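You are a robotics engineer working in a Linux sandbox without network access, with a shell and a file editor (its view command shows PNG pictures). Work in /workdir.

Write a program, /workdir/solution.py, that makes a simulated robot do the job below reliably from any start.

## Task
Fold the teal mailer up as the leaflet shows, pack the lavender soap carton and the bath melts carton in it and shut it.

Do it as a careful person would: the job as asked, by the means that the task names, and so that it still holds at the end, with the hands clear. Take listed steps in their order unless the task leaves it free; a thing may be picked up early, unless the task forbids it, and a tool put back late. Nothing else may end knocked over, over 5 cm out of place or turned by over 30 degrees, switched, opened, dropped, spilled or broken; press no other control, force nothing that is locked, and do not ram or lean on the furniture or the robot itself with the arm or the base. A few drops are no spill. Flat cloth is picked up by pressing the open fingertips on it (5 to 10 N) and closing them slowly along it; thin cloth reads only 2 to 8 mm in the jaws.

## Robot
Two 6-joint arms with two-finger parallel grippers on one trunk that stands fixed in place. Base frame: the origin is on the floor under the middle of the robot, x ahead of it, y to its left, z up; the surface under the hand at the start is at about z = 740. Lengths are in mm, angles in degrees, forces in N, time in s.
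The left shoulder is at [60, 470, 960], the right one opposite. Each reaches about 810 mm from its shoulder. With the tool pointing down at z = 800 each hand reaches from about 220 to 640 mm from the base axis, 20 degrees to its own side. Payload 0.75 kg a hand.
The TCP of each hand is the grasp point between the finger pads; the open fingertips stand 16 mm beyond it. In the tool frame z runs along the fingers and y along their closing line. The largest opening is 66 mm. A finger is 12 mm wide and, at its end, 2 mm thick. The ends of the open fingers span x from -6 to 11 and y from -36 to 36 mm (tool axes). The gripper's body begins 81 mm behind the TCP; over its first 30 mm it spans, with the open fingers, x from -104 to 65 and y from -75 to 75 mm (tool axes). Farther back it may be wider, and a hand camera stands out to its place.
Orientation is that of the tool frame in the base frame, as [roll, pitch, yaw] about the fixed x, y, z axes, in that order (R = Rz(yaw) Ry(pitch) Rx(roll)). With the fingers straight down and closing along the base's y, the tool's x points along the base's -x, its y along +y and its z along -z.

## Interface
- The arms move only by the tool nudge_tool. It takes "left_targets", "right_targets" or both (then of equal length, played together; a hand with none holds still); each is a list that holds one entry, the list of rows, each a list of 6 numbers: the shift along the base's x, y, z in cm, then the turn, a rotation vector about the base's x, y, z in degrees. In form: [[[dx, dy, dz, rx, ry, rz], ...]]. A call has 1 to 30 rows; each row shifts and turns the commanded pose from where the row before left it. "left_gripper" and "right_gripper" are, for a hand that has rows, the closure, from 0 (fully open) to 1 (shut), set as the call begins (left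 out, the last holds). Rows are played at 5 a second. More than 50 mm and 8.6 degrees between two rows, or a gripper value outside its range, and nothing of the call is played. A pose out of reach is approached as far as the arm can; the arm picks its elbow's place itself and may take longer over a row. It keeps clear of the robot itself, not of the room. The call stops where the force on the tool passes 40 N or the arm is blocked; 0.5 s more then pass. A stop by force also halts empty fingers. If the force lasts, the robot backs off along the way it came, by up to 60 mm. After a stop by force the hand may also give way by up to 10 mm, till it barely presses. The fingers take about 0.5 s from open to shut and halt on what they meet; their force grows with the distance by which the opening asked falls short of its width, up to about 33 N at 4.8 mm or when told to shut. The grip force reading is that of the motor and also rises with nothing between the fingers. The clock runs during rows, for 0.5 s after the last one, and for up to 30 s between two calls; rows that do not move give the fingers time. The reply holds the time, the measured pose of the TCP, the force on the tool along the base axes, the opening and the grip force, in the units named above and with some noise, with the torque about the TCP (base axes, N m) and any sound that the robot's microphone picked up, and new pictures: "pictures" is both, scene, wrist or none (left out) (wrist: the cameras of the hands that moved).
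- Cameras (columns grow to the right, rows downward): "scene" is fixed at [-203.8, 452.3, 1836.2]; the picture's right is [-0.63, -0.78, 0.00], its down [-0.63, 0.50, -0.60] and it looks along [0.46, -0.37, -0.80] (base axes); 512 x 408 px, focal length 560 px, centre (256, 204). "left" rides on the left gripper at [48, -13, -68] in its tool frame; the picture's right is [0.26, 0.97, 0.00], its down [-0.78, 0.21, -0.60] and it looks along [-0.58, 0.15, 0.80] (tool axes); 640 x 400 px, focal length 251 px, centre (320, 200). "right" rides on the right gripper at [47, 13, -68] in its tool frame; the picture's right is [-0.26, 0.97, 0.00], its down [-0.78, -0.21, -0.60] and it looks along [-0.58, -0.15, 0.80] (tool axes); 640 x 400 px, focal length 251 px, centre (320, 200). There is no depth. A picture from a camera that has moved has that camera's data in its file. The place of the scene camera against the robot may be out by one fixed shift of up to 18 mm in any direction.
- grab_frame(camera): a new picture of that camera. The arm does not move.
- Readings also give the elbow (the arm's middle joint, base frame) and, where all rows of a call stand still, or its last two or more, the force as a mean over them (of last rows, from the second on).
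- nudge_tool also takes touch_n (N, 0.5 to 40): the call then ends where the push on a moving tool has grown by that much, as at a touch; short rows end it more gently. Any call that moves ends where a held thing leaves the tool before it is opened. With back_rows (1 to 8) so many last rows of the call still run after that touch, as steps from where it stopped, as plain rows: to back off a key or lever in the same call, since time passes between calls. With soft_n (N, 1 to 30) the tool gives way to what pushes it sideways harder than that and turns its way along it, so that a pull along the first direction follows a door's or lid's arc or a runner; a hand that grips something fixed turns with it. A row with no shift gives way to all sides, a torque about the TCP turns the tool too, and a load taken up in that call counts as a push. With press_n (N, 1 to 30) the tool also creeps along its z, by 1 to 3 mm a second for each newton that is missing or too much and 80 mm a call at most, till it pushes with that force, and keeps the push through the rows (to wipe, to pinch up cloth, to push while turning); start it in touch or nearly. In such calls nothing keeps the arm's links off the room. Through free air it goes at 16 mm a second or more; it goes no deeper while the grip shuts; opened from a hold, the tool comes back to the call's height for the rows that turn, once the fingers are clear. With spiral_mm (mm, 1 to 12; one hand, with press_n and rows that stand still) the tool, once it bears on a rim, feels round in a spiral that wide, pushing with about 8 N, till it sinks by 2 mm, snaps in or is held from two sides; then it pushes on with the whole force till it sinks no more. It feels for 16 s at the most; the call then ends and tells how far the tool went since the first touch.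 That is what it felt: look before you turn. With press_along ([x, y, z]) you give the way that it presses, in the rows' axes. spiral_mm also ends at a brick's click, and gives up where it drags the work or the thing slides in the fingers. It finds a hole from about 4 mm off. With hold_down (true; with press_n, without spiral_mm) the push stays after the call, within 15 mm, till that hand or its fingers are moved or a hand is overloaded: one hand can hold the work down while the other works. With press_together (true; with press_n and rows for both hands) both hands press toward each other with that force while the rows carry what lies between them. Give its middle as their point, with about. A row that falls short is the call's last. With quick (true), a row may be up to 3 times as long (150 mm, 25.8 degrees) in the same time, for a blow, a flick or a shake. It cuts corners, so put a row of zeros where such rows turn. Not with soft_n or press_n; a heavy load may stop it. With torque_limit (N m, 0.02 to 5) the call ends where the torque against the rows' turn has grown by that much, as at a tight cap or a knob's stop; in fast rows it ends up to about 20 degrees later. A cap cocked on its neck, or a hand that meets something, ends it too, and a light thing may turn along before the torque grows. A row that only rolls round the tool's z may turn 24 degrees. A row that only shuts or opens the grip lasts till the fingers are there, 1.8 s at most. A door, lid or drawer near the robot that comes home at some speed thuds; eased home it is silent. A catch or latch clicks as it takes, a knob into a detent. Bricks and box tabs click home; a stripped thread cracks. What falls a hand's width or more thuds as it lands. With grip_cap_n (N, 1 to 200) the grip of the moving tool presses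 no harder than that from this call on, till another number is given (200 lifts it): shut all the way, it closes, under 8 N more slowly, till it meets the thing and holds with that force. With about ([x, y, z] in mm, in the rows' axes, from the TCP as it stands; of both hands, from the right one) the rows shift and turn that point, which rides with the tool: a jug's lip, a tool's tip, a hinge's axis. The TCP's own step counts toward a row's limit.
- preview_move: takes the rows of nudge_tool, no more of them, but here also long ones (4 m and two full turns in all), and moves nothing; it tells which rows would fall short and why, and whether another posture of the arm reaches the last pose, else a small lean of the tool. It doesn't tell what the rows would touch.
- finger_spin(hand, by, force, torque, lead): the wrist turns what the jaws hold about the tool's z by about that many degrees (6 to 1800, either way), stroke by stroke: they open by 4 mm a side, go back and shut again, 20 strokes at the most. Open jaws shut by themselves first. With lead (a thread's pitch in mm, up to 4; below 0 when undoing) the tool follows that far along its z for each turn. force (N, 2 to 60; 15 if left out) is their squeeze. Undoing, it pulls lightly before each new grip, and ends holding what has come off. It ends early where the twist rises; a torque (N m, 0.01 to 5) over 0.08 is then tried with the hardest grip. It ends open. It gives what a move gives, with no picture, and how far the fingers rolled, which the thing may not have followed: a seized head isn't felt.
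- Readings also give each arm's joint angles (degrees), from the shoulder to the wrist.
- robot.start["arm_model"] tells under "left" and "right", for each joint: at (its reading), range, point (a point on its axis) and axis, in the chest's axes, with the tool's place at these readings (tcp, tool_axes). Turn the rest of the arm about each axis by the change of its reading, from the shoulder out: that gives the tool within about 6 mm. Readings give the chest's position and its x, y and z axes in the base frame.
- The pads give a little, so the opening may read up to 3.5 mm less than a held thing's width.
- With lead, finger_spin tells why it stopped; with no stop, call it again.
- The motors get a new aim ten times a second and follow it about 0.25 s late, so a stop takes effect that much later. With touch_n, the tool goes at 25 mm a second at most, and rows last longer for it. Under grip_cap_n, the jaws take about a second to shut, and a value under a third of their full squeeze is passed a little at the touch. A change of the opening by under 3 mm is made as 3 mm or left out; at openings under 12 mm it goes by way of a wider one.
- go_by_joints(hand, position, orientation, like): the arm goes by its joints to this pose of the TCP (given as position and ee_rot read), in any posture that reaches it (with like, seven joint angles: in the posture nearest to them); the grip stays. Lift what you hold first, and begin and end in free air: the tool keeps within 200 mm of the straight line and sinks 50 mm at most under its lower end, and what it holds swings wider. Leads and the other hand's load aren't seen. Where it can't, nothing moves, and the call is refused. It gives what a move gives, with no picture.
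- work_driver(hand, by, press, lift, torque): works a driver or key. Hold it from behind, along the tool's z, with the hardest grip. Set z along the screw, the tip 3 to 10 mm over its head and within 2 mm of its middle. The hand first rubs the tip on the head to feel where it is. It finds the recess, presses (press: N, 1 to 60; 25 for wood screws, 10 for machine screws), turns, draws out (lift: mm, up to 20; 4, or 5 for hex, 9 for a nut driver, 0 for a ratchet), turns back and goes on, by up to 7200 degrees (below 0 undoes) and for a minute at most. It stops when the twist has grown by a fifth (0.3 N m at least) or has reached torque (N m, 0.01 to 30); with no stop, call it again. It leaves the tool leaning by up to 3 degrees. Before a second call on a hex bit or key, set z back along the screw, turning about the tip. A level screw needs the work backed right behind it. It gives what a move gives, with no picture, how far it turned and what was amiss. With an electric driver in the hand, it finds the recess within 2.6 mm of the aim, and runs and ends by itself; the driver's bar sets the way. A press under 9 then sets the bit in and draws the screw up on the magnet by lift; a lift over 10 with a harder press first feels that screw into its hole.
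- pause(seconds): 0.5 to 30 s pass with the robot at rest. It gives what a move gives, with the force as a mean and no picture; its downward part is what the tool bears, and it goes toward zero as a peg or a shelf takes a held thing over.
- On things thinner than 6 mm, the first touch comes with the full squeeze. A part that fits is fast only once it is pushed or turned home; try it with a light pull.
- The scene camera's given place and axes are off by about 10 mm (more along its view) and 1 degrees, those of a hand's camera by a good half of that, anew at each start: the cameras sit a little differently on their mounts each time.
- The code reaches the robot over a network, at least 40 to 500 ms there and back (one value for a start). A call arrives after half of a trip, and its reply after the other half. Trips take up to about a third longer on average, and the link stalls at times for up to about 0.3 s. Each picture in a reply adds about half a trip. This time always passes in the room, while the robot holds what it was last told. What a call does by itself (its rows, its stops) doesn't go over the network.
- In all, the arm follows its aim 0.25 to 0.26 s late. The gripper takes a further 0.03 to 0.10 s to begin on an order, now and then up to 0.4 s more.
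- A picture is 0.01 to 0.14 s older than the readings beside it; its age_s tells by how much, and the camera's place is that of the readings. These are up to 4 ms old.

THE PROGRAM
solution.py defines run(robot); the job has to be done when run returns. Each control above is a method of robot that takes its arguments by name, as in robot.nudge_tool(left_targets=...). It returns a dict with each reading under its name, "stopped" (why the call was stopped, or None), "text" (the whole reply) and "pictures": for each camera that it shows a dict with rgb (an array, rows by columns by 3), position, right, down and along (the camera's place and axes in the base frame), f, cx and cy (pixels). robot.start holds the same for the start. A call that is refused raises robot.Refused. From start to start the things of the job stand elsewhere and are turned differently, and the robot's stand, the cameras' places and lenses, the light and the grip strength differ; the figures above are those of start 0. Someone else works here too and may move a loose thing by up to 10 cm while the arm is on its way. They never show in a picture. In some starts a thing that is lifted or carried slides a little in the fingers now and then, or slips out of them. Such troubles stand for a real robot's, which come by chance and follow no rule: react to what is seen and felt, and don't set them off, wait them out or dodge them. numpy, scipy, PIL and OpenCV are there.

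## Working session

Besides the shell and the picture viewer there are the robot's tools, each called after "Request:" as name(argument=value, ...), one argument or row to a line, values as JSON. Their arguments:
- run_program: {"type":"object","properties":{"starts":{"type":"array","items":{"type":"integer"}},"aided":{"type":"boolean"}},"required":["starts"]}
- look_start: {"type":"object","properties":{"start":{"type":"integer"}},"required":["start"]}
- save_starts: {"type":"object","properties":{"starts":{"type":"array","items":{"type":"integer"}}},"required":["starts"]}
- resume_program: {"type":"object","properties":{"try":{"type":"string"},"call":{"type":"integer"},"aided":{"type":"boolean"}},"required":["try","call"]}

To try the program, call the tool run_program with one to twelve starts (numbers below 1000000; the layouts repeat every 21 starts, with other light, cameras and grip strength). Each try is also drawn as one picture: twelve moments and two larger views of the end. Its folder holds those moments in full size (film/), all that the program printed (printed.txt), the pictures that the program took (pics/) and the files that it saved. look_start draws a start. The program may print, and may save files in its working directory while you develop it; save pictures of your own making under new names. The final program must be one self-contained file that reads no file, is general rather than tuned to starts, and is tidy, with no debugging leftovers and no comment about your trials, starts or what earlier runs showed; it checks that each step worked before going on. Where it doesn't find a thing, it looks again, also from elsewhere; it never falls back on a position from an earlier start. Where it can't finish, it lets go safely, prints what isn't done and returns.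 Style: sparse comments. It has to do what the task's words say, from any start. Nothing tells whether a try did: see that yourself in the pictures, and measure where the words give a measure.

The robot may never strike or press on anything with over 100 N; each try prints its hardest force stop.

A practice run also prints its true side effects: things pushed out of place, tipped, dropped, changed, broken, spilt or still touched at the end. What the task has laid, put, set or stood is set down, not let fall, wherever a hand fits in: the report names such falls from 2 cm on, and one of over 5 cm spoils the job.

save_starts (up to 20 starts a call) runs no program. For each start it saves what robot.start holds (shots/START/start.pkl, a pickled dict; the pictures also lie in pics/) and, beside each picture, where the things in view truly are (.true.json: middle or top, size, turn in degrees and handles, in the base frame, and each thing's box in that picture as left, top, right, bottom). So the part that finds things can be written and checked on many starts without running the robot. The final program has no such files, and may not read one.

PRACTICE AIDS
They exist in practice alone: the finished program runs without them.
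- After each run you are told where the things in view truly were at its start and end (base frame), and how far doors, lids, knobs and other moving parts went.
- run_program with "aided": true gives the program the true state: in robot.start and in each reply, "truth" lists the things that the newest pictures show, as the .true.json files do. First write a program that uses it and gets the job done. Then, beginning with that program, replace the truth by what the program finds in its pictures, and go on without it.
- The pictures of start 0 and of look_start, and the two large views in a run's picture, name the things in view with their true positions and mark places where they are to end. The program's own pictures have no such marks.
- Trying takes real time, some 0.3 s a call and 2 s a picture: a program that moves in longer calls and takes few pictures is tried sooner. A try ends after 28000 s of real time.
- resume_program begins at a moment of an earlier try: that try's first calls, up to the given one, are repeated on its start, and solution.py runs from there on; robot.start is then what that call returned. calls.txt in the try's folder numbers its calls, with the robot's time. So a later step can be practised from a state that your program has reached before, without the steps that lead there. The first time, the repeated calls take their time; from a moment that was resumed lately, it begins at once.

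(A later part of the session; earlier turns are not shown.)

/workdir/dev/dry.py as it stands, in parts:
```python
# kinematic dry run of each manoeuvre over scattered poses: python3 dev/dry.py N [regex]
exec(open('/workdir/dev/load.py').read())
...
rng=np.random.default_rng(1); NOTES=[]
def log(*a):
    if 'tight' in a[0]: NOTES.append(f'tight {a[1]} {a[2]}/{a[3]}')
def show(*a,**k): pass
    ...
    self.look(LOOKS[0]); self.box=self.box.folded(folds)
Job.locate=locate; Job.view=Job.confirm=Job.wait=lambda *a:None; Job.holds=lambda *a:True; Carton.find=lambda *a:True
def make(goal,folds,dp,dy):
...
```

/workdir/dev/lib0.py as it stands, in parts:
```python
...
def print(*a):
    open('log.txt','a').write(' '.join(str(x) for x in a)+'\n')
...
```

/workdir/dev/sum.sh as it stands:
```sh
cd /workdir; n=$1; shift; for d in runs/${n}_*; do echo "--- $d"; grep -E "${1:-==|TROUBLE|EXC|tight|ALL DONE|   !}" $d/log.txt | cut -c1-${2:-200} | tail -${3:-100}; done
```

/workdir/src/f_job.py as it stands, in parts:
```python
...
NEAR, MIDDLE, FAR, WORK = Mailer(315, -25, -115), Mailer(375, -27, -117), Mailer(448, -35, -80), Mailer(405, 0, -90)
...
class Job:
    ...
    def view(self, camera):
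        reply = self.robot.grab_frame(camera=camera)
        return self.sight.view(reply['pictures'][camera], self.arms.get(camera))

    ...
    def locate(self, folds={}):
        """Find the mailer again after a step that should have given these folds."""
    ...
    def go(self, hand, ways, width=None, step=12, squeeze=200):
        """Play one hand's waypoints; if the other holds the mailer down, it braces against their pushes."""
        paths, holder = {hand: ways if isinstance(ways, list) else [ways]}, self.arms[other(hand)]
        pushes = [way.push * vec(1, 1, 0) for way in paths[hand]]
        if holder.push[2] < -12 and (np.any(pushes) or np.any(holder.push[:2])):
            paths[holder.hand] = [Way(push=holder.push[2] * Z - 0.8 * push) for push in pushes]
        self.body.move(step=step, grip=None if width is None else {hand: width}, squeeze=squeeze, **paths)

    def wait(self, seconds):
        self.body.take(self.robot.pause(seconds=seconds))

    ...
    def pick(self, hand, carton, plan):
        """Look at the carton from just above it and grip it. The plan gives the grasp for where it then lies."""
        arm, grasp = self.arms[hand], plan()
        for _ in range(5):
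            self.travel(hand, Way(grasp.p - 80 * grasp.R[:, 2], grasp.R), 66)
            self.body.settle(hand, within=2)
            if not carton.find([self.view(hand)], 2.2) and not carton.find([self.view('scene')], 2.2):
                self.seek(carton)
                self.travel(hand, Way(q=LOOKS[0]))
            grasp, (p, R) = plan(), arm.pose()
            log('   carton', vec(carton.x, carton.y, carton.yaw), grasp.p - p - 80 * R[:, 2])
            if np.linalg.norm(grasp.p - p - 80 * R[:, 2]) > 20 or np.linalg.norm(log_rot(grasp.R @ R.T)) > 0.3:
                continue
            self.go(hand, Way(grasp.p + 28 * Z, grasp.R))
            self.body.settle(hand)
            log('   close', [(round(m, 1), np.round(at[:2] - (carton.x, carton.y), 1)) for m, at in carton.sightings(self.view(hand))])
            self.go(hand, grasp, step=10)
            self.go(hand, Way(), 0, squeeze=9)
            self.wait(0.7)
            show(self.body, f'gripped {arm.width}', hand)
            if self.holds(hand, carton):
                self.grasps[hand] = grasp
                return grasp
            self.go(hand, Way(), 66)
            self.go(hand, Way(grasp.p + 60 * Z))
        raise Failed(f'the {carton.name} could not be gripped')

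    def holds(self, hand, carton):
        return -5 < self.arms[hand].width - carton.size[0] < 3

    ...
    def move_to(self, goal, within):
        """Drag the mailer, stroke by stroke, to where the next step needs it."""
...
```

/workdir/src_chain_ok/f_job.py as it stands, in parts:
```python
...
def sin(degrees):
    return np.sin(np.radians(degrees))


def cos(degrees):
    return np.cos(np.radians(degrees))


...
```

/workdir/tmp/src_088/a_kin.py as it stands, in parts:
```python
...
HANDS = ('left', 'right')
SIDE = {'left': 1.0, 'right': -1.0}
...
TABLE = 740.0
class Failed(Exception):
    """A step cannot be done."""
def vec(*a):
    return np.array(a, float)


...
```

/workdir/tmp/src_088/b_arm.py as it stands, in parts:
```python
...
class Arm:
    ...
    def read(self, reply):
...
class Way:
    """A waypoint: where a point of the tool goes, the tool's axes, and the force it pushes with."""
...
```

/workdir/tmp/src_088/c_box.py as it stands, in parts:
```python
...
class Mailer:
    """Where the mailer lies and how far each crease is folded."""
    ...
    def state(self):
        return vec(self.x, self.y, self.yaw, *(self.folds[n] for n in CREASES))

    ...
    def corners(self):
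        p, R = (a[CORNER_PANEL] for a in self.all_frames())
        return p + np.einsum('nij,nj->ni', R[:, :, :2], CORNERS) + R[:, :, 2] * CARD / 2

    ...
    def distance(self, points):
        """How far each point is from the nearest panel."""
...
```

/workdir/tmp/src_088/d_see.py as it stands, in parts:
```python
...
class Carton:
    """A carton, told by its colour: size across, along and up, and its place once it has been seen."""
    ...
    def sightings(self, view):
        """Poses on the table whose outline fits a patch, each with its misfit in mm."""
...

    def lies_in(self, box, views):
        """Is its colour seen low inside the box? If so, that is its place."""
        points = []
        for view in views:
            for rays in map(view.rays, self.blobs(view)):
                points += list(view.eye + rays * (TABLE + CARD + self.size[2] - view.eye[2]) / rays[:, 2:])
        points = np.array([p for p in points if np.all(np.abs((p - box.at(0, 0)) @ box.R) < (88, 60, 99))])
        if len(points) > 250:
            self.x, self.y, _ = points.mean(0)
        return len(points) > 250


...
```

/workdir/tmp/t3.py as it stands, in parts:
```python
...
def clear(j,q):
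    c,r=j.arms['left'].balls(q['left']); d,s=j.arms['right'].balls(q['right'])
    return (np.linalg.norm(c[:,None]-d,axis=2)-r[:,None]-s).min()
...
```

Request:
run_program(
  starts=[37,23,25,27,43,52,32,40],
  aided=true,
)

```text
start 37: the program ran to its end; ended at 1334 s after 708 calls; force stops 0; side effects: none; picture: runs/089_start37/film.png
truly, at the start (base frame, mm): teal mailer middle [327.0, 35.0, 741.0], turned -122.0 degrees; lavender soap carton middle [380.0, 498.0, 749.0], turned -108.0 degrees; teal mailer inside top [330.0, 33.0, 743.0], turned -122.0 degrees; bath melts carton middle [393.0, -262.0, 749.0], turned 37.0 degrees; teal mailer left inner wall middle [431.0, 199.0, 741.0], turned to 0.0 degrees (shut 90.0, open 0.0); teal mailer left wall top middle [412.0, 170.0, 741.0], turned to 0.0 degrees (shut 90.0, open 0.0); teal mailer left front ear middle [315.0, 178.0, 741.0], turned to -0.0 degrees (shut 90.0, open 0.0); teal mailer right outer wall middle [260.0, -71.0, 741.0], turned to -0.0 degrees (shut 90.0, open 0.0); teal mailer left outer wall middle [394.0, 141.0, 741.0], turned to -0.0 degrees (shut 90.0, open 0.0); teal mailer right wall top middle [241.0, -100.0, 741.0], turned to 0.0 degrees (shut 90.0, open 0.0); teal mailer right front ear middle [192.0, -16.0, 741.0], turned to -0.0 degrees (shut 90.0, open 0.0); teal mailer right back ear middle [339.0, -108.0, 741.0], turned to 0.0 degrees (shut 90.0, open 0.0); teal mailer front wall middle [253.0, 82.0, 741.0], turned to 0.0 degrees (shut 90.0, open 0.0); teal mailer right inner wall middle [223.0, -129.0, 741.0], turned to 0.0 degrees (shut 90.0, open 0.0); teal mailer back wall middle [401.0, -12.0, 741.0], turned to -0.0 degrees (shut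 90.0, open 0.0); teal mailer left back ear middle [461.0, 86.0, 741.0], turned to 0.0 degrees (shut 90.0, open 0.0)
truly, at the end (base frame, mm): teal mailer middle [401.0, -6.0, 741.0], turned -87.0 degrees; teal mailer right wall top middle [405.0, -96.0, 804.0], turned to 91.9 degrees (shut 90.0, open 0.0); teal mailer left wall top middle [396.0, 84.0, 804.0], turned to 91.5 degrees (shut 90.0, open 0.0); teal mailer right lid wing middle [406.0, -84.0, 779.0], turned to 100.2 degrees (shut 90.0, open 0.0); teal mailer right outer wall middle [406.0, -99.0, 773.0], turned to 89.6 degrees (shut 90.0, open 0.0); teal mailer right inner wall middle [405.0, -92.0, 773.0], turned to 87.4 degrees (shut 90.0, open 0.0); teal mailer left outer wall middle [396.0, 87.0, 773.0], turned to 89.6 degrees (shut 90.0, open 0.0); teal mailer left lid wing middle [398.0, 72.0, 779.0], turned to 98.4 degrees (shut 90.0, open 0.0); teal mailer left inner wall middle [396.0, 80.0, 773.0], turned to 87.9 degrees (shut 90.0, open 0.0); teal mailer lid middle [401.0, -6.0, 802.0], turned to 91.4 degrees (shut 90.0, open 0.0); teal mailer front wall middle [344.0, -9.0, 773.0], turned to 89.3 degrees (shut 90.0, open 0.0); teal mailer tuck flap middle [347.0, -9.0, 772.0], turned to 88.2 degrees (shut 90.0, open 0.0); teal mailer back wall middle [457.0, -3.0, 773.0], turned to 91.0 degrees (shut 90.0, open 0.0)
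truly, parts that move: teal mailer left inner wall turns from 90 (shut) to 0 (open) degrees: 0 at the start, 0 to 109.4 on the way, 87.9 at the end; teal mailer left wall top turns from 90 (shut) to 0 (open) degrees: 0 at the start, -0.1 to 98.4 on the way, 91.5 at the end; teal mailer left front ear turns from 90 (shut) to 0 (open) degrees: -0 at the start, -28 to 137.2 on the way, 89.5 at the end; teal mailer right outer wall turns from 90 (shut) to 0 (open) degrees: -0 at the start, -0 to 90.4 on the way, 89.6 at the end; teal mailer left outer wall turns from 90 (shut) to 0 (open) degrees: -0 at the start, -0.3 to 90.4 on the way, 89.6 at the end; teal mailer right wall top turns from 90 (shut) to 0 (open) degrees: 0 at the start, -0.1 to 98.1 on the way, 91.9 at the end; teal mailer right front ear turns from 90 (shut) to 0 (open) degrees: -0 at the start, -28 to 142 on the way, 89.5 at the end; teal mailer right back ear turns from 90 (shut) to 0 (open) degrees: 0 at the start, -48.4 to 140.8 on the way, 89.5 at the end

start 23: the program ran to its end; ended at 1484 s after 788 calls; force stops 0; side effects: none; picture: runs/089_start23/film.png
truly, at the start (base frame, mm): teal mailer middle [350.0, -44.0, 741.0], turned 26.0 degrees; lavender soap carton middle [589.0, 337.0, 749.0], turned -71.0 degrees; teal mailer inside top [348.0, -40.0, 743.0], turned 26.0 degrees; bath melts carton middle [415.0, -281.0, 749.0], turned 41.0 degrees; teal mailer left front ear middle [285.0, -172.0, 741.0], turned to -0.0 degrees (shut 90.0, open 0.0); teal mailer front wall middle [389.0, -122.0, 741.0], turned to 0.0 degrees (shut 90.0, open 0.0); teal mailer left outer wall middle [238.0, -99.0, 741.0], turned to -0.0 degrees (shut 90.0, open 0.0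); teal mailer left wall top middle [206.0, -114.0, 741.0], turned to -0.0 degrees (shut 90.0, open 0.0); teal mailer right front ear middle [491.0, -71.0, 741.0], turned to -0.0 degrees (shut 90.0, open 0.0); teal mailer left inner wall middle [176.0, -129.0, 741.0], turned to -0.0 degrees (shut 90.0, open 0.0); teal mailer right outer wall middle [462.0, 12.0, 741.0], turned to -0.0 degrees (shut 90.0, open 0.0); teal mailer left back ear middle [208.0, -17.0, 741.0], turned to 0.0 degrees (shut 90.0, open 0.0); teal mailer back wall middle [311.0, 35.0, 741.0], turned to -0.0 degrees (shut 90.0, open 0.0); teal mailer right wall top middle [493.0, 27.0, 741.0], turned to 0.0 degrees (shut 90.0, open 0.0); teal mailer right inner wall middle [524.0, 42.0, 741.0], turned to 0.0 degrees (shut 90.0, open 0.0); teal mailer right back ear middle [415.0, 85.0, 741.0], turned to 0.0 degrees (shut 90.0, open 0.0)
truly, at the end (base frame, mm): teal mailer right wall top middle [407.0, -92.0, 804.0], turned to 93.6 degrees (shut 90.0, open 0.0); teal mailer left wall top middle [400.0, 88.0, 804.0], turned to 93.1 degrees (shut 90.0, open 0.0); teal mailer right outer wall middle [407.0, -96.0, 773.0], turned to 89.6 degrees (shut 90.0, open 0.0); teal mailer right lid wing middle [407.0, -81.0, 779.0], turned to 98.5 degrees (shut 90.0, open 0.0); teal mailer right inner wall middle [406.0, -89.0, 773.0], turned to 85.7 degrees (shut 90.0, open 0.0); teal mailer left outer wall middle [400.0, 91.0, 773.0], turned to 89.6 degrees (shut 90.0, open 0.0); teal mailer left lid wing middle [401.0, 76.0, 779.0], turned to 99.0 degrees (shut 90.0, open 0.0); teal mailer left inner wall middle [400.0, 84.0, 773.0], turned to 86.2 degrees (shut 90.0, open 0.0); teal mailer lid middle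 [403.0, -2.0, 802.0], turned to 91.2 degrees (shut 90.0, open 0.0); teal mailer front wall middle [346.0, -5.0, 773.0], turned to 89.2 degrees (shut 90.0, open 0.0); teal mailer tuck flap middle [349.0, -4.0, 772.0], turned to 88.4 degrees (shut 90.0, open 0.0); teal mailer back wall middle [459.0, 0.0, 773.0], turned to 91.2 degrees (shut 90.0, open 0.0)
truly, parts that move: teal mailer left front ear turns from 90 (shut) to 0 (open) degrees: -0 at the start, -37.1 to 141.9 on the way, 89.5 at the end; teal mailer front wall turns from 90 (shut) to 0 (open) degrees: 0 at the start, 0 to 150.8 on the way, 89.2 at the end; teal mailer left outer wall turns from 90 (shut) to 0 (open) degrees: -0 at the start, -0 to 90.4 on the way, 89.6 at the end; teal mailer left wall top turns from 90 (shut) to 0 (open) degrees: -0 at the start, -0.1 to 98.6 on the way, 93.1 at the end; teal mailer right front ear turns from 90 (shut) to 0 (open) degrees: -0 at the start, -37.1 to 142.9 on the way, 89.5 at the end; teal mailer left inner wall turns from 90 (shut) to 0 (open) degrees: -0 at the start, -0 to 110.3 on the way, 86.2 at the end; teal mailer right outer wall turns from 90 (shut) to 0 (open) degrees: -0 at the start, -0 to 90.4 on the way, 89.6 at the end; teal mailer left back ear turns from 90 (shut) to 0 (open) degrees: 0 at the start, -36.7 to 142 on the way, 89.5 at the end

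start 25: the program ran to its end; ended at 1499 s after 786 calls; force stops 0; side effects: none; picture: runs/089_start25/film.png
truly, at the start (base frame, mm): teal mailer middle [394.0, -87.0, 741.0], turned 53.0 degrees; lavender soap carton middle [581.0, 403.0, 749.0], turned -7.0 degrees; teal mailer inside top [391.0, -84.0, 743.0], turned 53.0 degrees; bath melts carton middle [595.0, -174.0, 749.0], turned -72.0 degrees; teal mailer left outer wall middle [319.0, -187.0, 741.0], turned to -0.0 degrees (shut 90.0, open 0.0); teal mailer left back ear middle [256.0, -127.0, 741.0], turned to 0.0 degrees (shut 90.0, open 0.0); teal mailer left wall top middle [298.0, -215.0, 741.0], turned to 0.0 degrees (shut 90.0, open 0.0); teal mailer back wall middle [323.0, -34.0, 741.0], turned to -0.0 degrees (shut 90.0, open 0.0); teal mailer right lid wing middle [317.0, 102.0, 741.0], turned to 0.0 degrees (shut 90.0, open 0.0); teal mailer left front ear middle [395.0, -231.0, 741.0], turned to -0.0 degrees (shut 90.0, open 0.0); teal mailer left inner wall middle [278.0, -242.0, 741.0], turned to 0.0 degrees (shut 90.0, open 0.0); teal mailer right back ear middle [393.0, 57.0, 741.0], turned to 0.0 degrees (shut 90.0, open 0.0); teal mailer front wall middle [464.0, -139.0, 741.0], turned to 0.0 degrees (shut 90.0, open 0.0); teal mailer left lid wing middle [191.0, -67.0, 741.0], turned to 0.0 degrees (shut 90.0, open 0.0); teal mailer lid middle [254.0, 18.0, 741.0], turned to -0.0 degrees (shut 90.0, open 0.0); teal mailer tuck flap middle [188.0, 67.0, 741.0], turned to -0.0 degrees (shut 90.0, open 0.0)
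truly, at the end (base frame, mm): teal mailer left wall top middle [412.0, 84.0, 804.0], turned to 91.5 degrees (shut 90.0, open 0.0); teal mailer right wall top middle [416.0, -96.0, 805.0], turned to 89.4 degrees (shut 90.0, open 0.0); teal mailer left outer wall middle [412.0, 88.0, 773.0], turned to 89.6 degrees (shut 90.0, open 0.0); teal mailer left lid wing middle [413.0, 73.0, 779.0], turned to 97.4 degrees (shut 90.0, open 0.0); teal mailer right outer wall middle [416.0, -99.0, 773.0], turned to 89.6 degrees (shut 90.0, open 0.0); teal mailer right lid wing middle [416.0, -85.0, 779.0], turned to 97.8 degrees (shut 90.0, open 0.0); teal mailer left inner wall middle [412.0, 81.0, 773.0], turned to 87.9 degrees (shut 90.0, open 0.0); teal mailer right inner wall middle [415.0, -92.0, 774.0], turned to 90.0 degrees (shut 90.0, open 0.0); teal mailer lid middle [414.0, -6.0, 802.0], turned to 91.2 degrees (shut 90.0, open 0.0); teal mailer front wall middle [357.0, -7.0, 773.0], turned to 89.2 degrees (shut 90.0, open 0.0); teal mailer tuck flap middle [360.0, -7.0, 772.0], turned to 88.4 degrees (shut 90.0, open 0.0); teal mailer back wall middle [470.0, -5.0, 773.0], turned to 91.2 degrees (shut 90.0, open 0.0)
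truly, parts that move: teal mailer left outer wall turns from 90 (shut) to 0 (open) degrees: -0 at the start, -0 to 90.4 on the way, 89.6 at the end; teal mailer left back ear turns from 90 (shut) to 0 (open) degrees: 0 at the start, -35.8 to 138.6 on the way, 89.5 at the end; teal mailer left wall top turns from 90 (shut) to 0 (open) degrees: 0 at the start, -0.1 to 98.5 on the way, 91.5 at the end; teal mailer back wall turns from 90 (shut) to 0 (open) degrees: -0 at the start, -0 to 150.2 on the way, 91.2 at the end; teal mailer right lid wing turns from 90 (shut) to 0 (open) degrees: 0 at the start, -7.7 to 167.1 on the way, 97.8 at the end; teal mailer left front ear turns from 90 (shut) to 0 (open) degrees: -0 at the start, -42.8 to 139.9 on the way, 89.5 at the end; teal mailer left inner wall turns from 90 (shut) to 0 (open) degrees: 0 at the start, 0 to 110.2 on the way, 87.9 at the end; teal mailer right back ear turns from 90 (shut) to 0 (open) degrees: 0 at the start, -35.8 to 143.6 on the way, 89.5 at the end

start 27: the program ran to its end; ended at 1371 s after 714 calls; force stops 0; side effects: none; picture: runs/089_start27/film.png
truly, at the start (base frame, mm): teal mailer middle [316.0, -99.0, 741.0], turned -124.0 degrees; lavender soap carton middle [464.0, 170.0, 749.0], turned -92.0 degrees; teal mailer inside top [319.0, -101.0, 743.0], turned -124.0 degrees; bath melts carton middle [432.0, -434.0, 749.0], turned -76.0 degrees; teal mailer left front ear middle [307.0, 45.0, 741.0], turned to -0.0 degrees (shut 90.0, open 0.0); teal mailer left outer wall middle [385.0, 5.0, 741.0], turned to -0.0 degrees (shut 90.0, open 0.0); teal mailer left wall top middle [404.0, 34.0, 741.0], turned to 0.0 degrees (shut 90.0, open 0.0);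 teal mailer left inner wall middle [423.0, 63.0, 741.0], turned to 0.0 degrees (shut 90.0, open 0.0); teal mailer left back ear middle [452.0, -51.0, 741.0], turned to 0.0 degrees (shut 90.0, open 0.0); teal mailer front wall middle [243.0, -51.0, 741.0], turned to 0.0 degrees (shut 90.0, open 0.0); teal mailer back wall middle [389.0, -148.0, 741.0], turned to -0.0 degrees (shut 90.0, open 0.0); teal mailer right lid wing middle [403.0, -283.0, 741.0], turned to 0.0 degrees (shut 90.0, open 0.0); teal mailer left lid wing middle [520.0, -108.0, 741.0], turned to 0.0 degrees (shut 90.0, open 0.0); teal mailer right back ear middle [324.0, -243.0, 741.0], turned to 0.0 degrees (shut 90.0, open 0.0); teal mailer tuck flap middle [530.0, -241.0, 741.0], turned to -0.0 degrees (shut 90.0, open 0.0); teal mailer lid middle [461.0, -195.0, 741.0], turned to -0.0 degrees (shut 90.0, open 0.0)
truly, at the end (base frame, mm): teal mailer left wall top middle [417.0, 88.0, 804.0], turned to 93.5 degrees (shut 90.0, open 0.0); teal mailer right wall top middle [416.0, -92.0, 804.0], turned to 93.6 degrees (shut 90.0, open 0.0); teal mailer left outer wall middle [417.0, 92.0, 773.0], turned to 89.6 degrees (shut 90.0, open 0.0); teal mailer left lid wing middle [418.0, 76.0, 779.0], turned to 98.9 degrees (shut 90.0, open 0.0); teal mailer right outer wall middle [416.0, -95.0, 773.0], turned to 89.6 degrees (shut 90.0, open 0.0); teal mailer left inner wall middle [417.0, 84.0, 773.0], turned to 85.9 degrees (shut 90.0, open 0.0); teal mailer right lid wing middle [417.0, -80.0, 779.0], turned to 98.9 degrees (shut 90.0, open 0.0); teal mailer right inner wall middle [416.0, -88.0, 773.0], turned to 85.8 degrees (shut 90.0, open 0.0); teal mailer lid middle [417.0, -2.0, 802.0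], turned to 91.2 degrees (shut 90.0, open 0.0); teal mailer front wall middle [360.0, -2.0, 773.0], turned to 89.2 degrees (shut 90.0, open 0.0); teal mailer tuck flap middle [363.0, -2.0, 772.0], turned to 88.4 degrees (shut 90.0, open 0.0); teal mailer back wall middle [473.0, -2.0, 773.0], turned to 91.2 degrees (shut 90.0, open 0.0)
truly, parts that move: teal mailer left front ear turns from 90 (shut) to 0 (open) degrees: -0 at the start, -39.8 to 141.2 on the way, 89.5 at the end; teal mailer left outer wall turns from 90 (shut) to 0 (open) degrees: -0 at the start, -1.3 to 90.4 on the way, 89.6 at the end; teal mailer left wall top turns from 90 (shut) to 0 (open) degrees: 0 at the start, -0.1 to 98.5 on the way, 93.5 at the end; teal mailer left inner wall turns from 90 (shut) to 0 (open) degrees: 0 at the start, 0 to 99.4 on the way, 85.9 at the end; teal mailer left back ear turns from 90 (shut) to 0 (open) degrees: 0 at the start, -30.6 to 139.5 on the way, 89.5 at the end; teal mailer front wall turns from 90 (shut) to 0 (open) degrees: 0 at the start, 0 to 151.5 on the way, 89.2 at the end; teal mailer back wall turns from 90 (shut) to 0 (open) degrees: -0 at the start, -0 to 148.9 on the way, 91.2 at the end; teal mailer right lid wing turns from 90 (shut) to 0 (open) degrees: 0 at the start, -7.7 to 168.2 on the way, 98.9 at the end

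start 43: the program ran to its end; ended at 1524 s after 728 calls; force stops 0; side effects: none; picture: runs/089_start43/film.png
truly, at the start (base frame, mm): teal mailer middle [375.0, 124.0, 741.0], turned -87.0 degrees; lavender soap carton middle [542.0, 460.0, 749.0], turned 20.0 degrees; teal mailer inside top [379.0, 124.0, 743.0], turned -87.0 degrees; bath melts carton middle [445.0, -170.0, 749.0], turned 129.0 degrees; teal mailer left inner wall middle [364.0, 318.0, 741.0], turned to 0.0 degrees (shut 90.0, open 0.0); teal mailer left wall top middle [366.0, 284.0, 741.0], turned to 0.0 degrees (shut 90.0, open 0.0); teal mailer left outer wall middle [368.0, 249.0, 741.0], turned to -0.0 degrees (shut 90.0, open 0.0); teal mailer left back ear middle [455.0, 244.0, 741.0], turned to 0.0 degrees (shut 90.0, open 0.0); teal mailer left front ear middle [282.0, 234.0, 741.0], turned to -0.0 degrees (shut 90.0, open 0.0); teal mailer left lid wing middle [544.0, 239.0, 741.0], turned to 0.0 degrees (shut 90.0, open 0.0); teal mailer right front ear middle [295.0, 5.0, 741.0], turned to -0.0 degrees (shut 90.0, open 0.0); teal mailer back wall middle [463.0, 129.0, 741.0], turned to -0.0 degrees (shut 90.0, open 0.0); teal mailer right inner wall middle [386.0, -70.0, 741.0], turned to 0.0 degrees (shut 90.0, open 0.0); teal mailer right wall top middle [384.0, -35.0, 741.0], turned to 0.0 degrees (shut 90.0, open 0.0); teal mailer right outer wall middle [382.0, -1.0, 741.0], turned to -0.0 degrees (shut 90.0, open 0.0); teal mailer front wall middle [287.0, 119.0, 741.0], turned to 0.0 degrees (shut 90.0, open 0.0)
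truly, at the end (base frame, mm): teal mailer right wall top middle [418.0, -97.0, 805.0], turned to 86.9 degrees (shut 90.0, open 0.0); teal mailer left wall top middle [403.0, 83.0, 804.0], turned to 93.5 degrees (shut 90.0, open 0.0); teal mailer right lid wing middle [418.0, -85.0, 779.0], turned to 99.9 degrees (shut 90.0, open 0.0); teal mailer right outer wall middle [419.0, -100.0, 773.0], turned to 89.6 degrees (shut 90.0, open 0.0); teal mailer right inner wall middle [418.0, -93.0, 774.0], turned to 92.4 degrees (shut 90.0, open 0.0); teal mailer left outer wall middle [403.0, 86.0, 773.0], turned to 89.6 degrees (shut 90.0, open 0.0); teal mailer left lid wing middle [405.0, 72.0, 779.0], turned to 97.4 degrees (shut 90.0, open 0.0); teal mailer left inner wall middle [403.0, 79.0, 773.0], turned to 85.8 degrees (shut 90.0, open 0.0); teal mailer lid middle [411.0, -7.0, 802.0], turned to 91.2 degrees (shut 90.0, open 0.0); teal mailer front wall middle [354.0, -12.0, 773.0], turned to 89.2 degrees (shut 90.0, open 0.0); teal mailer tuck flap middle [357.0, -12.0, 772.0], turned to 88.4 degrees (shut 90.0, open 0.0); teal mailer back wall middle [466.0, -2.0, 773.0], turned to 91.2 degrees (shut 90.0, open 0.0)
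truly, parts that move: teal mailer left inner wall turns from 90 (shut) to 0 (open) degrees: 0 at the start, 0 to 99.2 on the way, 85.8 at the end; teal mailer left wall top turns from 90 (shut) to 0 (open) degrees: 0 at the start, -0.1 to 98.7 on the way, 93.5 at the end; teal mailer left outer wall turns from 90 (shut) to 0 (open) degrees: -0 at the start, -0 to 90.4 on the way, 89.6 at the end; teal mailer left back ear turns from 90 (shut) to 0 (open) degrees: 0 at the start, -36.3 to 139.8 on the way, 89.5 at the end; teal mailer left front ear turns from 90 (shut) to 0 (open) degrees: -0 at the start, -36.9 to 139.4 on the way, 89.5 at the end; teal mailer left lid wing turns from 90 (shut) to 0 (open) degrees: 0 at the start, 0 to 169.8 on the way, 97.4 at the end; teal mailer right front ear turns from 90 (shut) to 0 (open) degrees: -0 at the start, -36.9 to 142 on the way, 89.5 at the end; teal mailer back wall turns from 90 (shut) to 0 (open) degrees: -0 at the start, -0 to 150.3 on the way, 91.2 at the end

start 52: the program ran to its end; ended at 1354 s after 732 calls; force stops 0; side effects: none; picture: runs/089_start52/film.png
truly, at the start (base frame, mm): teal mailer middle [305.0, 35.0, 741.0], turned -127.0 degrees; lavender soap carton middle [542.0, 227.0, 749.0], turned 121.0 degrees; teal mailer inside top [309.0, 33.0, 743.0], turned -127.0 degrees; bath melts carton middle [310.0, -218.0, 749.0], turned -154.0 degrees; teal mailer right lid wing middle [381.0, -155.0, 741.0], turned to 0.0 degrees (shut 90.0, open 0.0); teal mailer right back ear middle [305.0, -109.0, 741.0], turned to 0.0 degrees (shut 90.0, open 0.0); teal mailer lid middle [444.0, -71.0, 741.0], turned to -0.0 degrees (shut 90.0, open 0.0); teal mailer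 left front ear middle [306.0, 179.0, 741.0], turned to -0.0 degrees (shut 90.0, open 0.0); teal mailer tuck flap middle [510.0, -121.0, 741.0], turned to -0.0 degrees (shut 90.0, open 0.0); teal mailer left outer wall middle [381.0, 134.0, 741.0], turned to -0.0 degrees (shut 90.0, open 0.0); teal mailer left wall top middle [402.0, 162.0, 741.0], turned to 0.0 degrees (shut 90.0, open 0.0); teal mailer back wall middle [376.0, -18.0, 741.0], turned to -0.0 degrees (shut 90.0, open 0.0); teal mailer front wall middle [236.0, 88.0, 741.0], turned to 0.0 degrees (shut 90.0, open 0.0); teal mailer left inner wall middle [423.0, 189.0, 741.0], turned to 0.0 degrees (shut 90.0, open 0.0); teal mailer left back ear middle [444.0, 74.0, 741.0], turned to 0.0 degrees (shut 90.0, open 0.0); teal mailer right outer wall middle [230.0, -64.0, 741.0], turned to -0.0 degrees (shut 90.0, open 0.0)
truly, at the end (base frame, mm): teal mailer right wall top middle [408.0, -97.0, 804.0], turned to 93.2 degrees (shut 90.0, open 0.0); teal mailer left wall top middle [403.0, 84.0, 805.0], turned to 89.4 degrees (shut 90.0, open 0.0); teal mailer right lid wing middle [409.0, -86.0, 779.0], turned to 96.4 degrees (shut 90.0, open 0.0); teal mailer right outer wall middle [408.0, -100.0, 773.0], turned to 89.6 degrees (shut 90.0, open 0.0); teal mailer left outer wall middle [403.0, 87.0, 773.0], turned to 89.6 degrees (shut 90.0, open 0.0); teal mailer left lid wing middle [405.0, 71.0, 779.0], turned to 100.6 degrees (shut 90.0, open 0.0); teal mailer right inner wall middle [408.0, -93.0, 773.0], turned to 86.2 degrees (shut 90.0, open 0.0); teal mailer left inner wall middle [403.0, 80.0, 774.0], turned to 89.9 degrees (shut 90.0, open 0.0); teal mailer lid middle [406.0, -7.0, 802.0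], turned to 91.2 degrees (shut 90.0, open 0.0); teal mailer front wall middle [349.0, -8.0, 773.0], turned to 89.2 degrees (shut 90.0, open 0.0); teal mailer tuck flap middle [352.0, -8.0, 772.0], turned to 88.4 degrees (shut 90.0, open 0.0); teal mailer back wall middle [462.0, -5.0, 773.0], turned to 91.2 degrees (shut 90.0, open 0.0)
truly, parts that move: teal mailer right lid wing turns from 90 (shut) to 0 (open) degrees: 0 at the start, -6 to 166.1 on the way, 96.4 at the end; teal mailer right back ear turns from 90 (shut) to 0 (open) degrees: 0 at the start, -31.5 to 138.7 on the way, 89.5 at the end; teal mailer lid turns from 90 (shut) to 0 (open) degrees: -0 at the start, -4 to 91.2 on the way, 91.2 at the end; teal mailer left front ear turns from 90 (shut) to 0 (open) degrees: -0 at the start, -49.4 to 143 on the way, 89.5 at the end; teal mailer tuck flap turns from 90 (shut) to 0 (open) degrees: -0 at the start, -3.7 to 125.2 on the way, 88.4 at the end; teal mailer left outer wall turns from 90 (shut) to 0 (open) degrees: -0 at the start, -0 to 90.4 on the way, 89.6 at the end; teal mailer left wall top turns from 90 (shut) to 0 (open) degrees: 0 at the start, -0.1 to 98.6 on the way, 89.4 at the end; teal mailer back wall turns from 90 (shut) to 0 (open) degrees: -0 at the start, -0 to 149.3 on the way, 91.2 at the end

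start 32: the program ran to its end; ended at 1325 s after 745 calls; force stops 0; side effects: none; picture: runs/089_start32/film.png
truly, at the start (base frame, mm): teal mailer middle [346.0, -169.0, 741.0], turned -109.0 degrees; lavender soap carton middle [397.0, 188.0, 749.0], turned -5.0 degrees; teal mailer inside top [350.0, -170.0, 743.0], turned -109.0 degrees; bath melts carton middle [397.0, -433.0, 749.0], turned 5.0 degrees; teal mailer left front ear middle [301.0, -32.0, 741.0], turned to -0.0 degrees (shut 90.0, open 0.0); teal mailer left outer wall middle [386.0, -51.0, 741.0], turned to -0.0 degrees (shut 90.0, open 0.0); teal mailer left wall top middle [398.0, -18.0, 741.0], turned to 0.0 degrees (shut 90.0, open 0.0); teal mailer left inner wall middle [409.0, 15.0, 741.0], turned to 0.0 degrees (shut 90.0, open 0.0); teal mailer front wall middle [263.0, -140.0, 741.0], turned to 0.0 degrees (shut 90.0, open 0.0); teal mailer left back ear middle [465.0, -88.0, 741.0], turned to 0.0 degrees (shut 90.0, open 0.0); teal mailer back wall middle [429.0, -198.0, 741.0], turned to -0.0 degrees (shut 90.0, open 0.0); teal mailer right inner wall middle [282.0, -352.0, 741.0], turned to 0.0 degrees (shut 90.0, open 0.0); teal mailer right front ear middle [226.0, -249.0, 741.0], turned to -0.0 degrees (shut 90.0, open 0.0); teal mailer right back ear middle [390.0, -306.0, 741.0], turned to 0.0 degrees (shut 90.0, open 0.0); teal mailer right wall top middle [294.0, -320.0, 741.0], turned to 0.0 degrees (shut 90.0, open 0.0); teal mailer right outer wall middle [305.0, -287.0, 741.0], turned to -0.0 degrees (shut 90.0, open 0.0)
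truly, at the end (base frame, mm): teal mailer left wall top middle [406.0, 88.0, 805.0], turned to 90.2 degrees (shut 90.0, open 0.0); teal mailer right wall top middle [416.0, -92.0, 805.0], turned to 89.3 degrees (shut 90.0, open 0.0); teal mailer left outer wall middle [406.0, 91.0, 773.0], turned to 89.6 degrees (shut 90.0, open 0.0); teal mailer left lid wing middle [408.0, 76.0, 779.0], turned to 98.6 degrees (shut 90.0, open 0.0); teal mailer left inner wall middle [407.0, 84.0, 774.0], turned to 89.2 degrees (shut 90.0, open 0.0); teal mailer right lid wing middle [416.0, -81.0, 779.0], turned to 97.0 degrees (shut 90.0, open 0.0); teal mailer right outer wall middle [416.0, -96.0, 773.0], turned to 89.6 degrees (shut 90.0, open 0.0); teal mailer right inner wall middle [416.0, -88.0, 774.0], turned to 90.0 degrees (shut 90.0, open 0.0); teal mailer lid middle [411.0, -2.0, 802.0], turned to 91.2 degrees (shut 90.0, open 0.0); teal mailer front wall middle [354.0, -5.0, 773.0], turned to 89.2 degrees (shut 90.0, open 0.0); teal mailer tuck flap middle [357.0, -5.0, 772.0], turned to 88.4 degrees (shut 90.0, open 0.0); teal mailer back wall middle [467.0, 1.0, 773.0], turned to 91.2 degrees (shut 90.0, open 0.0); mailer leaflet middle [741.0, -199.0, 873.0], turned -108.0 degrees
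truly, parts that move: teal mailer left front ear turns from 90 (shut) to 0 (open) degrees: -0 at the start, -29.2 to 141.7 on the way, 89.5 at the end; teal mailer left outer wall turns from 90 (shut) to 0 (open) degrees: -0 at the start, -0 to 90.4 on the way, 89.6 at the end; teal mailer left wall top turns from 90 (shut) to 0 (open) degrees: 0 at the start, -0.1 to 98.6 on the way, 90.2 at the end; teal mailer left inner wall turns from 90 (shut) to 0 (open) degrees: 0 at the start, 0 to 109.5 on the way, 89.2 at the end; teal mailer front wall turns from 90 (shut) to 0 (open) degrees: 0 at the start, 0 to 148.9 on the way, 89.2 at the end; teal mailer left back ear turns from 90 (shut) to 0 (open) degrees: 0 at the start, -36.9 to 142.5 on the way, 89.5 at the end; teal mailer back wall turns from 90 (shut) to 0 (open) degrees: -0 at the start, -0 to 150.5 on the way, 91.2 at the end; teal mailer right inner wall turns from 90 (shut) to 0 (open) degrees: 0 at the start, 0 to 110 on the way, 90 at the end

start 40: the program ran to its end; ended at 1434 s after 751 calls; force stops 0; side effects: none; picture: runs/089_start40/film.png
truly, at the start (base frame, mm): teal mailer middle [295.0, -127.0, 741.0], turned -102.0 degrees; lavender soap carton middle [327.0, 265.0, 749.0], turned 107.0 degrees; teal mailer inside top [299.0, -128.0, 743.0], turned -102.0 degrees; bath melts carton middle [518.0, -425.0, 749.0], turned 53.0 degrees; teal mailer right lid wing middle [444.0, -266.0, 741.0], turned to 0.0 degrees (shut 90.0, open 0.0); teal mailer right back ear middle [355.0, -257.0, 741.0], turned to 0.0 degrees (shut 90.0, open 0.0); teal mailer right outer wall middle [269.0, -249.0, 741.0], turned to -0.0 degrees (shut 90.0, open 0.0); teal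 mailer lid middle [465.0, -163.0, 741.0], turned to -0.0 degrees (shut 90.0, open 0.0); teal mailer back wall middle [381.0, -145.0, 741.0], turned to -0.0 degrees (shut 90.0, open 0.0); teal mailer left wall top middle [328.0, 29.0, 741.0], turned to 0.0 degrees (shut 90.0, open 0.0); teal mailer left inner wall middle [335.0, 63.0, 741.0], turned to 0.0 degrees (shut 90.0, open 0.0); teal mailer tuck flap middle [546.0, -181.0, 741.0], turned to -0.0 degrees (shut 90.0, open 0.0); teal mailer left outer wall middle [321.0, -5.0, 741.0], turned to -0.0 degrees (shut 90.0, open 0.0); teal mailer left front ear middle [234.0, 4.0, 741.0], turned to -0.0 degrees (shut 90.0, open 0.0); teal mailer left back ear middle [403.0, -33.0, 741.0], turned to 0.0 degrees (shut 90.0, open 0.0); teal mailer front wall middle [209.0, -109.0, 741.0], turned to 0.0 degrees (shut 90.0, open 0.0)
truly, at the end (base frame, mm): teal mailer right wall top middle [411.0, -96.0, 805.0], turned to 89.7 degrees (shut 90.0, open 0.0); teal mailer left wall top middle [407.0, 84.0, 805.0], turned to 87.8 degrees (shut 90.0, open 0.0); teal mailer right outer wall middle [411.0, -100.0, 773.0], turned to 89.6 degrees (shut 90.0, open 0.0); teal mailer right lid wing middle [411.0, -84.0, 779.0], turned to 99.6 degrees (shut 90.0, open 0.0); teal mailer right inner wall middle [411.0, -93.0, 774.0], turned to 89.7 degrees (shut 90.0, open 0.0); teal mailer left outer wall middle [407.0, 87.0, 773.0], turned to 89.6 degrees (shut 90.0, open 0.0); teal mailer left lid wing middle [408.0, 72.0, 779.0], turned to 99.6 degrees (shut 90.0, open 0.0); teal mailer left inner wall middle [407.0, 80.0, 774.0], turned to 91.5 degrees (shut 90.0, open 0.0); teal mailer lid middle [409.0, -6.0, 802.0], turned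 to 91.2 degrees (shut 90.0, open 0.0); teal mailer front wall middle [352.0, -7.0, 773.0], turned to 89.2 degrees (shut 90.0, open 0.0); teal mailer tuck flap middle [355.0, -7.0, 772.0], turned to 88.4 degrees (shut 90.0, open 0.0); teal mailer back wall middle [464.0, -5.0, 773.0], turned to 91.2 degrees (shut 90.0, open 0.0)
truly, parts that move: teal mailer right lid wing turns from 90 (shut) to 0 (open) degrees: 0 at the start, -8 to 169.2 on the way, 99.6 at the end; teal mailer right back ear turns from 90 (shut) to 0 (open) degrees: 0 at the start, -33.2 to 138.8 on the way, 89.5 at the end; teal mailer right outer wall turns from 90 (shut) to 0 (open) degrees: -0 at the start, -0 to 90.4 on the way, 89.6 at the end; teal mailer lid turns from 90 (shut) to 0 (open) degrees: -0 at the start, -4.1 to 91.3 on the way, 91.2 at the end; teal mailer back wall turns from 90 (shut) to 0 (open) degrees: -0 at the start, -0 to 149.7 on the way, 91.2 at the end; teal mailer left wall top turns from 90 (shut) to 0 (open) degrees: 0 at the start, -0.1 to 98.3 on the way, 87.8 at the end; teal mailer left inner wall turns from 90 (shut) to 0 (open) degrees: 0 at the start, 0 to 110.6 on the way, 91.5 at the end; teal mailer tuck flap turns from 90 (shut) to 0 (open) degrees: -0 at the start, -4.7 to 127.3 on the way, 88.4 at the end
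```

```bash
cd /workdir && sh dev/sum.sh 089 'TROUBLE|EXC|tight|ALL DONE|limit|close|gripped 0' 170 12
```

```text
--- runs/089_start23
   close [(np.float64(0.2), array([0.1, 0.3]))]
   close [(np.float64(0.3), array([-0. , -0.3]))]
   close [(np.float64(0.3), array([1.1, 0.4]))]
   close [(np.float64(1.2), array([ 0.9, -0.7]))]
ALL DONE
--- runs/089_start25
   close [(np.float64(0.8), array([ 0.8, -0.5]))]
   close [(np.float64(0.3), array([-0.4, -0.7]))]
   close [(np.float64(0.6), array([-0.5,  1.6]))]
   close [(np.float64(1.9), array([ 0.2, -0.5]))]
ALL DONE
--- runs/089_start27
   close [(np.float64(0.7), array([ 0.4, -0.2]))]
   close [(np.float64(0.2), array([ 0.7, -0.2]))]
   close [(np.float64(0.9), array([-0.1,  0. ]))]
   close [(np.float64(1.4), array([-0.1, -1.3]))]
ALL DONE
--- runs/089_start32
   close [(np.float64(0.6), array([-0.3,  0.5]))]
   close [(np.float64(0.5), array([-0.3, -0.1]))]
   close [(np.float64(0.7), array([-1.3,  0.7]))]
   close [(np.float64(1.7), array([-0.2, -0.2]))]
ALL DONE
--- runs/089_start37
   close [(np.float64(0.2), array([0.3, 0.2]))]
   close [(np.float64(0.3), array([-0.1, -0.1]))]
   close [(np.float64(0.2), array([0.6, 0.4]))]
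   close [(np.float64(1.5), array([ 0.2, -0.5]))]
ALL DONE
--- runs/089_start40
   close [(np.float64(0.6), array([0.7, 0.6]))]
   close [(np.float64(0.7), array([ 0.1, -0.1]))]
   close [(np.float64(1.2), array([-0.5,  0.1]))]
   close [(np.float64(1.7), array([-0.7, -0. ]))]
ALL DONE
--- runs/089_start43
   close [(np.float64(0.6), array([0.3, 0. ]))]
   close [(np.float64(0.4), array([-0.3, -0. ]))]
   close [(np.float64(0.7), array([-0.6,  1. ]))]
   close [(np.float64(1.5), array([-1.2, -0.5]))]
ALL DONE
--- runs/089_start52
   close [(np.float64(10.4), array([ 28.5, -51. ]))]
#50 94s gripped 0.0 l:e-4,-1,0 F-2,1,1 | 305,35 -127.0   
   close [(np.float64(0.8), array([-0.4,  0.7]))]
   close [(np.float64(0.5), array([0.7, 2.2]))]
   close [(np.float64(0.6), array([-0.2, -0.1]))]
   close [(np.float64(1.6), array([ 0.4, -0.1]))]
ALL DONE
```

```bash
cd /workdir && cp -r src tmp/src_089 && python3 - <<'E'
p='src/f_job.py'; s=open(p).read()
old=s[s.index("            log('   close'"):s.index("        raise Failed(f'the {carton.name} could not be gripped')")]
new='''            if carton.stays(self.view(hand)):
                self.go(hand, grasp, step=10)
                self.go(hand, Way(), 0, squeeze=9)
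                self.wait(0.7)
                show(self.body, f'gripped {arm.width}', hand)
                if self.holds(hand, carton):
                    self.grasps[hand] = grasp
                    return grasp
                self.go(hand, Way(), 66)
            log('   MISSED')
            self.go(hand, Way(grasp.p + 60 * Z))
'''
s=s.replace(old,new)
open(p,'w').write(s)
p='src/d_see.py'; s=open(p).read()
s=s.replace('''    def lies_in(self, box, views):''','''    def stays(self, view):
        return any(misfit < 6 and np.hypot(x - self.x, y - self.y) < 7 for misfit, (x, y, _) in self.sightings(view))

    def lies_in(self, box, views):''')
open(p,'w').write(s)
p='dev/dry.py'; s=open(p).read()
s=s.replace("Carton.find=lambda *a:True","Carton.find=Carton.stays=lambda *a:True")
open(p,'w').write(s)
E
cat > dev/dry2.py <<'E'
import sys
mode=sys.argv[1]; N=int(sys.argv[2]); sys.argv=['x','0','NOTHING']
exec(open('/workdir/dev/dry.py').read())
def why(e): return ' '.join(f'{f.name}:{f.lineno}' for f in traceback.extract_tb(e.__traceback__) if 'f_job' in f.filename and f.name not in('go',))
bad=0
for i in range(N):
    NOTES.clear()
    if mode=='bring':
        j=make(Mailer(rng.uniform(250,420),rng.uniform(-190,190),rng.uniform(-180,180)),{},0,0); c=j.box.corners()
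        if c[:,0].min()<95 or c[:,0].max()>680: continue
        tag=j.box.state()[:3].round(); f=lambda:j.move_to(NEAR,15)
    else:
        h=HANDS[i%2]; j=make(WORK,B,10,4) if mode=='pack' else make(Mailer(320,0,-90),{},40,30); c=j.cartons[h]
        while 1:
            if mode=='pack':
                a=rng.uniform(0,360); c.x,c.y,c.yaw=350+105*cos(a)*rng.random()**.5,SIDE[h]*rng.choice([410,410,430,470])+105*sin(a)*rng.random()**.5,rng.uniform(-180,180)
            else: c.x,c.y,c.yaw=rng.uniform(250,650),SIDE[h]*rng.uniform(40,560),rng.uniform(-180,180)
            if j.box.distance(np.array([[c.x,c.y,TABLE]]))[0]>45: break
        tag=h,vec(c.x,c.y,c.yaw).round(); f=lambda:getattr(j,mode)(h)
    try: f(); j.locate()
    except Failed as e: bad+=1; print(tag,why(e),str(e)[-50:])
    if NOTES: print(tag,NOTES)
print(mode,bad,'of',N)
E
(python3 dev/dry2.py bring 150 > tmp/d1.txt 2>&1; python3 dev/dry2.py pack 150 >> tmp/d1.txt 2>&1) &  python3 dev/dry2.py park 200 > tmp/d2.txt 2>&1; wait; cut -c1-170 tmp/d1.txt | tail -50; cut -c1-150 tmp/d2.txt | tail -40
```

```text
[ 390. -166. -147.] move_to:777 bring:249 drag:219 plant:187 ch [434. -40. 745.] (4, [51. 68. 34. 10. 68.  2.])
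[360. 170. -54.] move_to:777 bring:249 drag:217 travel:139 the right arm cannot reach [458.  72. 845.]
[ 388.  182. -109.] move_to:777 bring:249 drag:219 plant:187 ch [427.  42. 745.] (5, [51. 68. 33.  8. 68.  5.])
[385.  67. -28.] move_to:777 bring:249 drag:217 travel:150 h [465.  14. 763.] (14, [48. 68. 29.  9. 71. -0.])
[316. 145. -60.] move_to:777 bring:249 drag:217 travel:139 the right arm cannot reach [447.  62. 845.]
[ 369. -168.  147.] move_to:777 bring:249 drag:217 travel:150 h [403. -81. 763.] (57, [57. 68. 20. 11. 74. 10.])
[374. 131. -58.] move_to:777 bring:249 drag:217 travel:139 the right arm cannot reach [461.  35. 845.]
[370. 180.  -0.] move_to:777 bring:249 drag:217 travel:139 the right arm cannot reach [432.  87. 845.]
[348. 158.  16.] move_to:777 bring:249 drag:217 travel:150 h [403.  70. 804.] (17, [55. 68. 19.  6. 79. 12.])
[ 370. -177.  159.] move_to:777 bring:249 drag:217 travel:139 the left arm cannot reach [407. -76. 845.]
[ 361. -179. -151.] move_to:777 bring:249 drag:217 travel:139 the left arm cannot reach [437. -77. 845.]
[296. 180. -58.] move_to:777 bring:249 drag:217 travel:139 the right arm cannot reach [429. 100. 845.]
bring 12 of 150
('left', array([255., 416.,  79.])) pack:755 pick:678 . 755.] (0, [  17.    4.  161.  -14.    4. -160.])
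('left', array([315., 326.,  64.])) pack:755 pick:666 travel:139 the left arm cannot reach [299. 334. 825.]
('left', array([351., 436.,  82.])) pack:755 pick:666 travel:139 the left arm cannot reach [334. 438. 825.]
('right', array([ 344., -437.,  -80.])) pack:755 pick:666 travel:139 the right arm cannot reach [ 326. -440.  825.]
('right', array([ 260., -369.,  118.])) pack:755 pick:666 travel:139 the right arm cannot reach [ 244. -377.  825.]
('left', array([310., 397.,  73.])) pack:755 pick:666 travel:139 the left arm cannot reach [293. 402. 825.]
('right', array([ 249., -445.,  -73.])) pack:755 pick:678  -446.  755.] (0, [  4.   3. 163.  23.   6. 145.])
('right', array([ 401., -413.,   96.])) pack:755 pick:666 travel:139 the right arm cannot reach [ 384. -415.  825.]
('right', array([ 266., -472., -106.])) pack:755 pick:678   746.] (0, [   5.    6.  161.  -39.    4. -120.])
pack 9 of 150
('left', array([603., 111., -57.])) park:737 pick:664 plan:736 the l is out of reach
('right', array([ 648.,  -67., -118.])) park:737 pick:664 plan:736 the b is out of reach
('right', array([648., -81., -58.])) park:737 pick:664 plan:736 the b is out of reach
park 3 of 200
```

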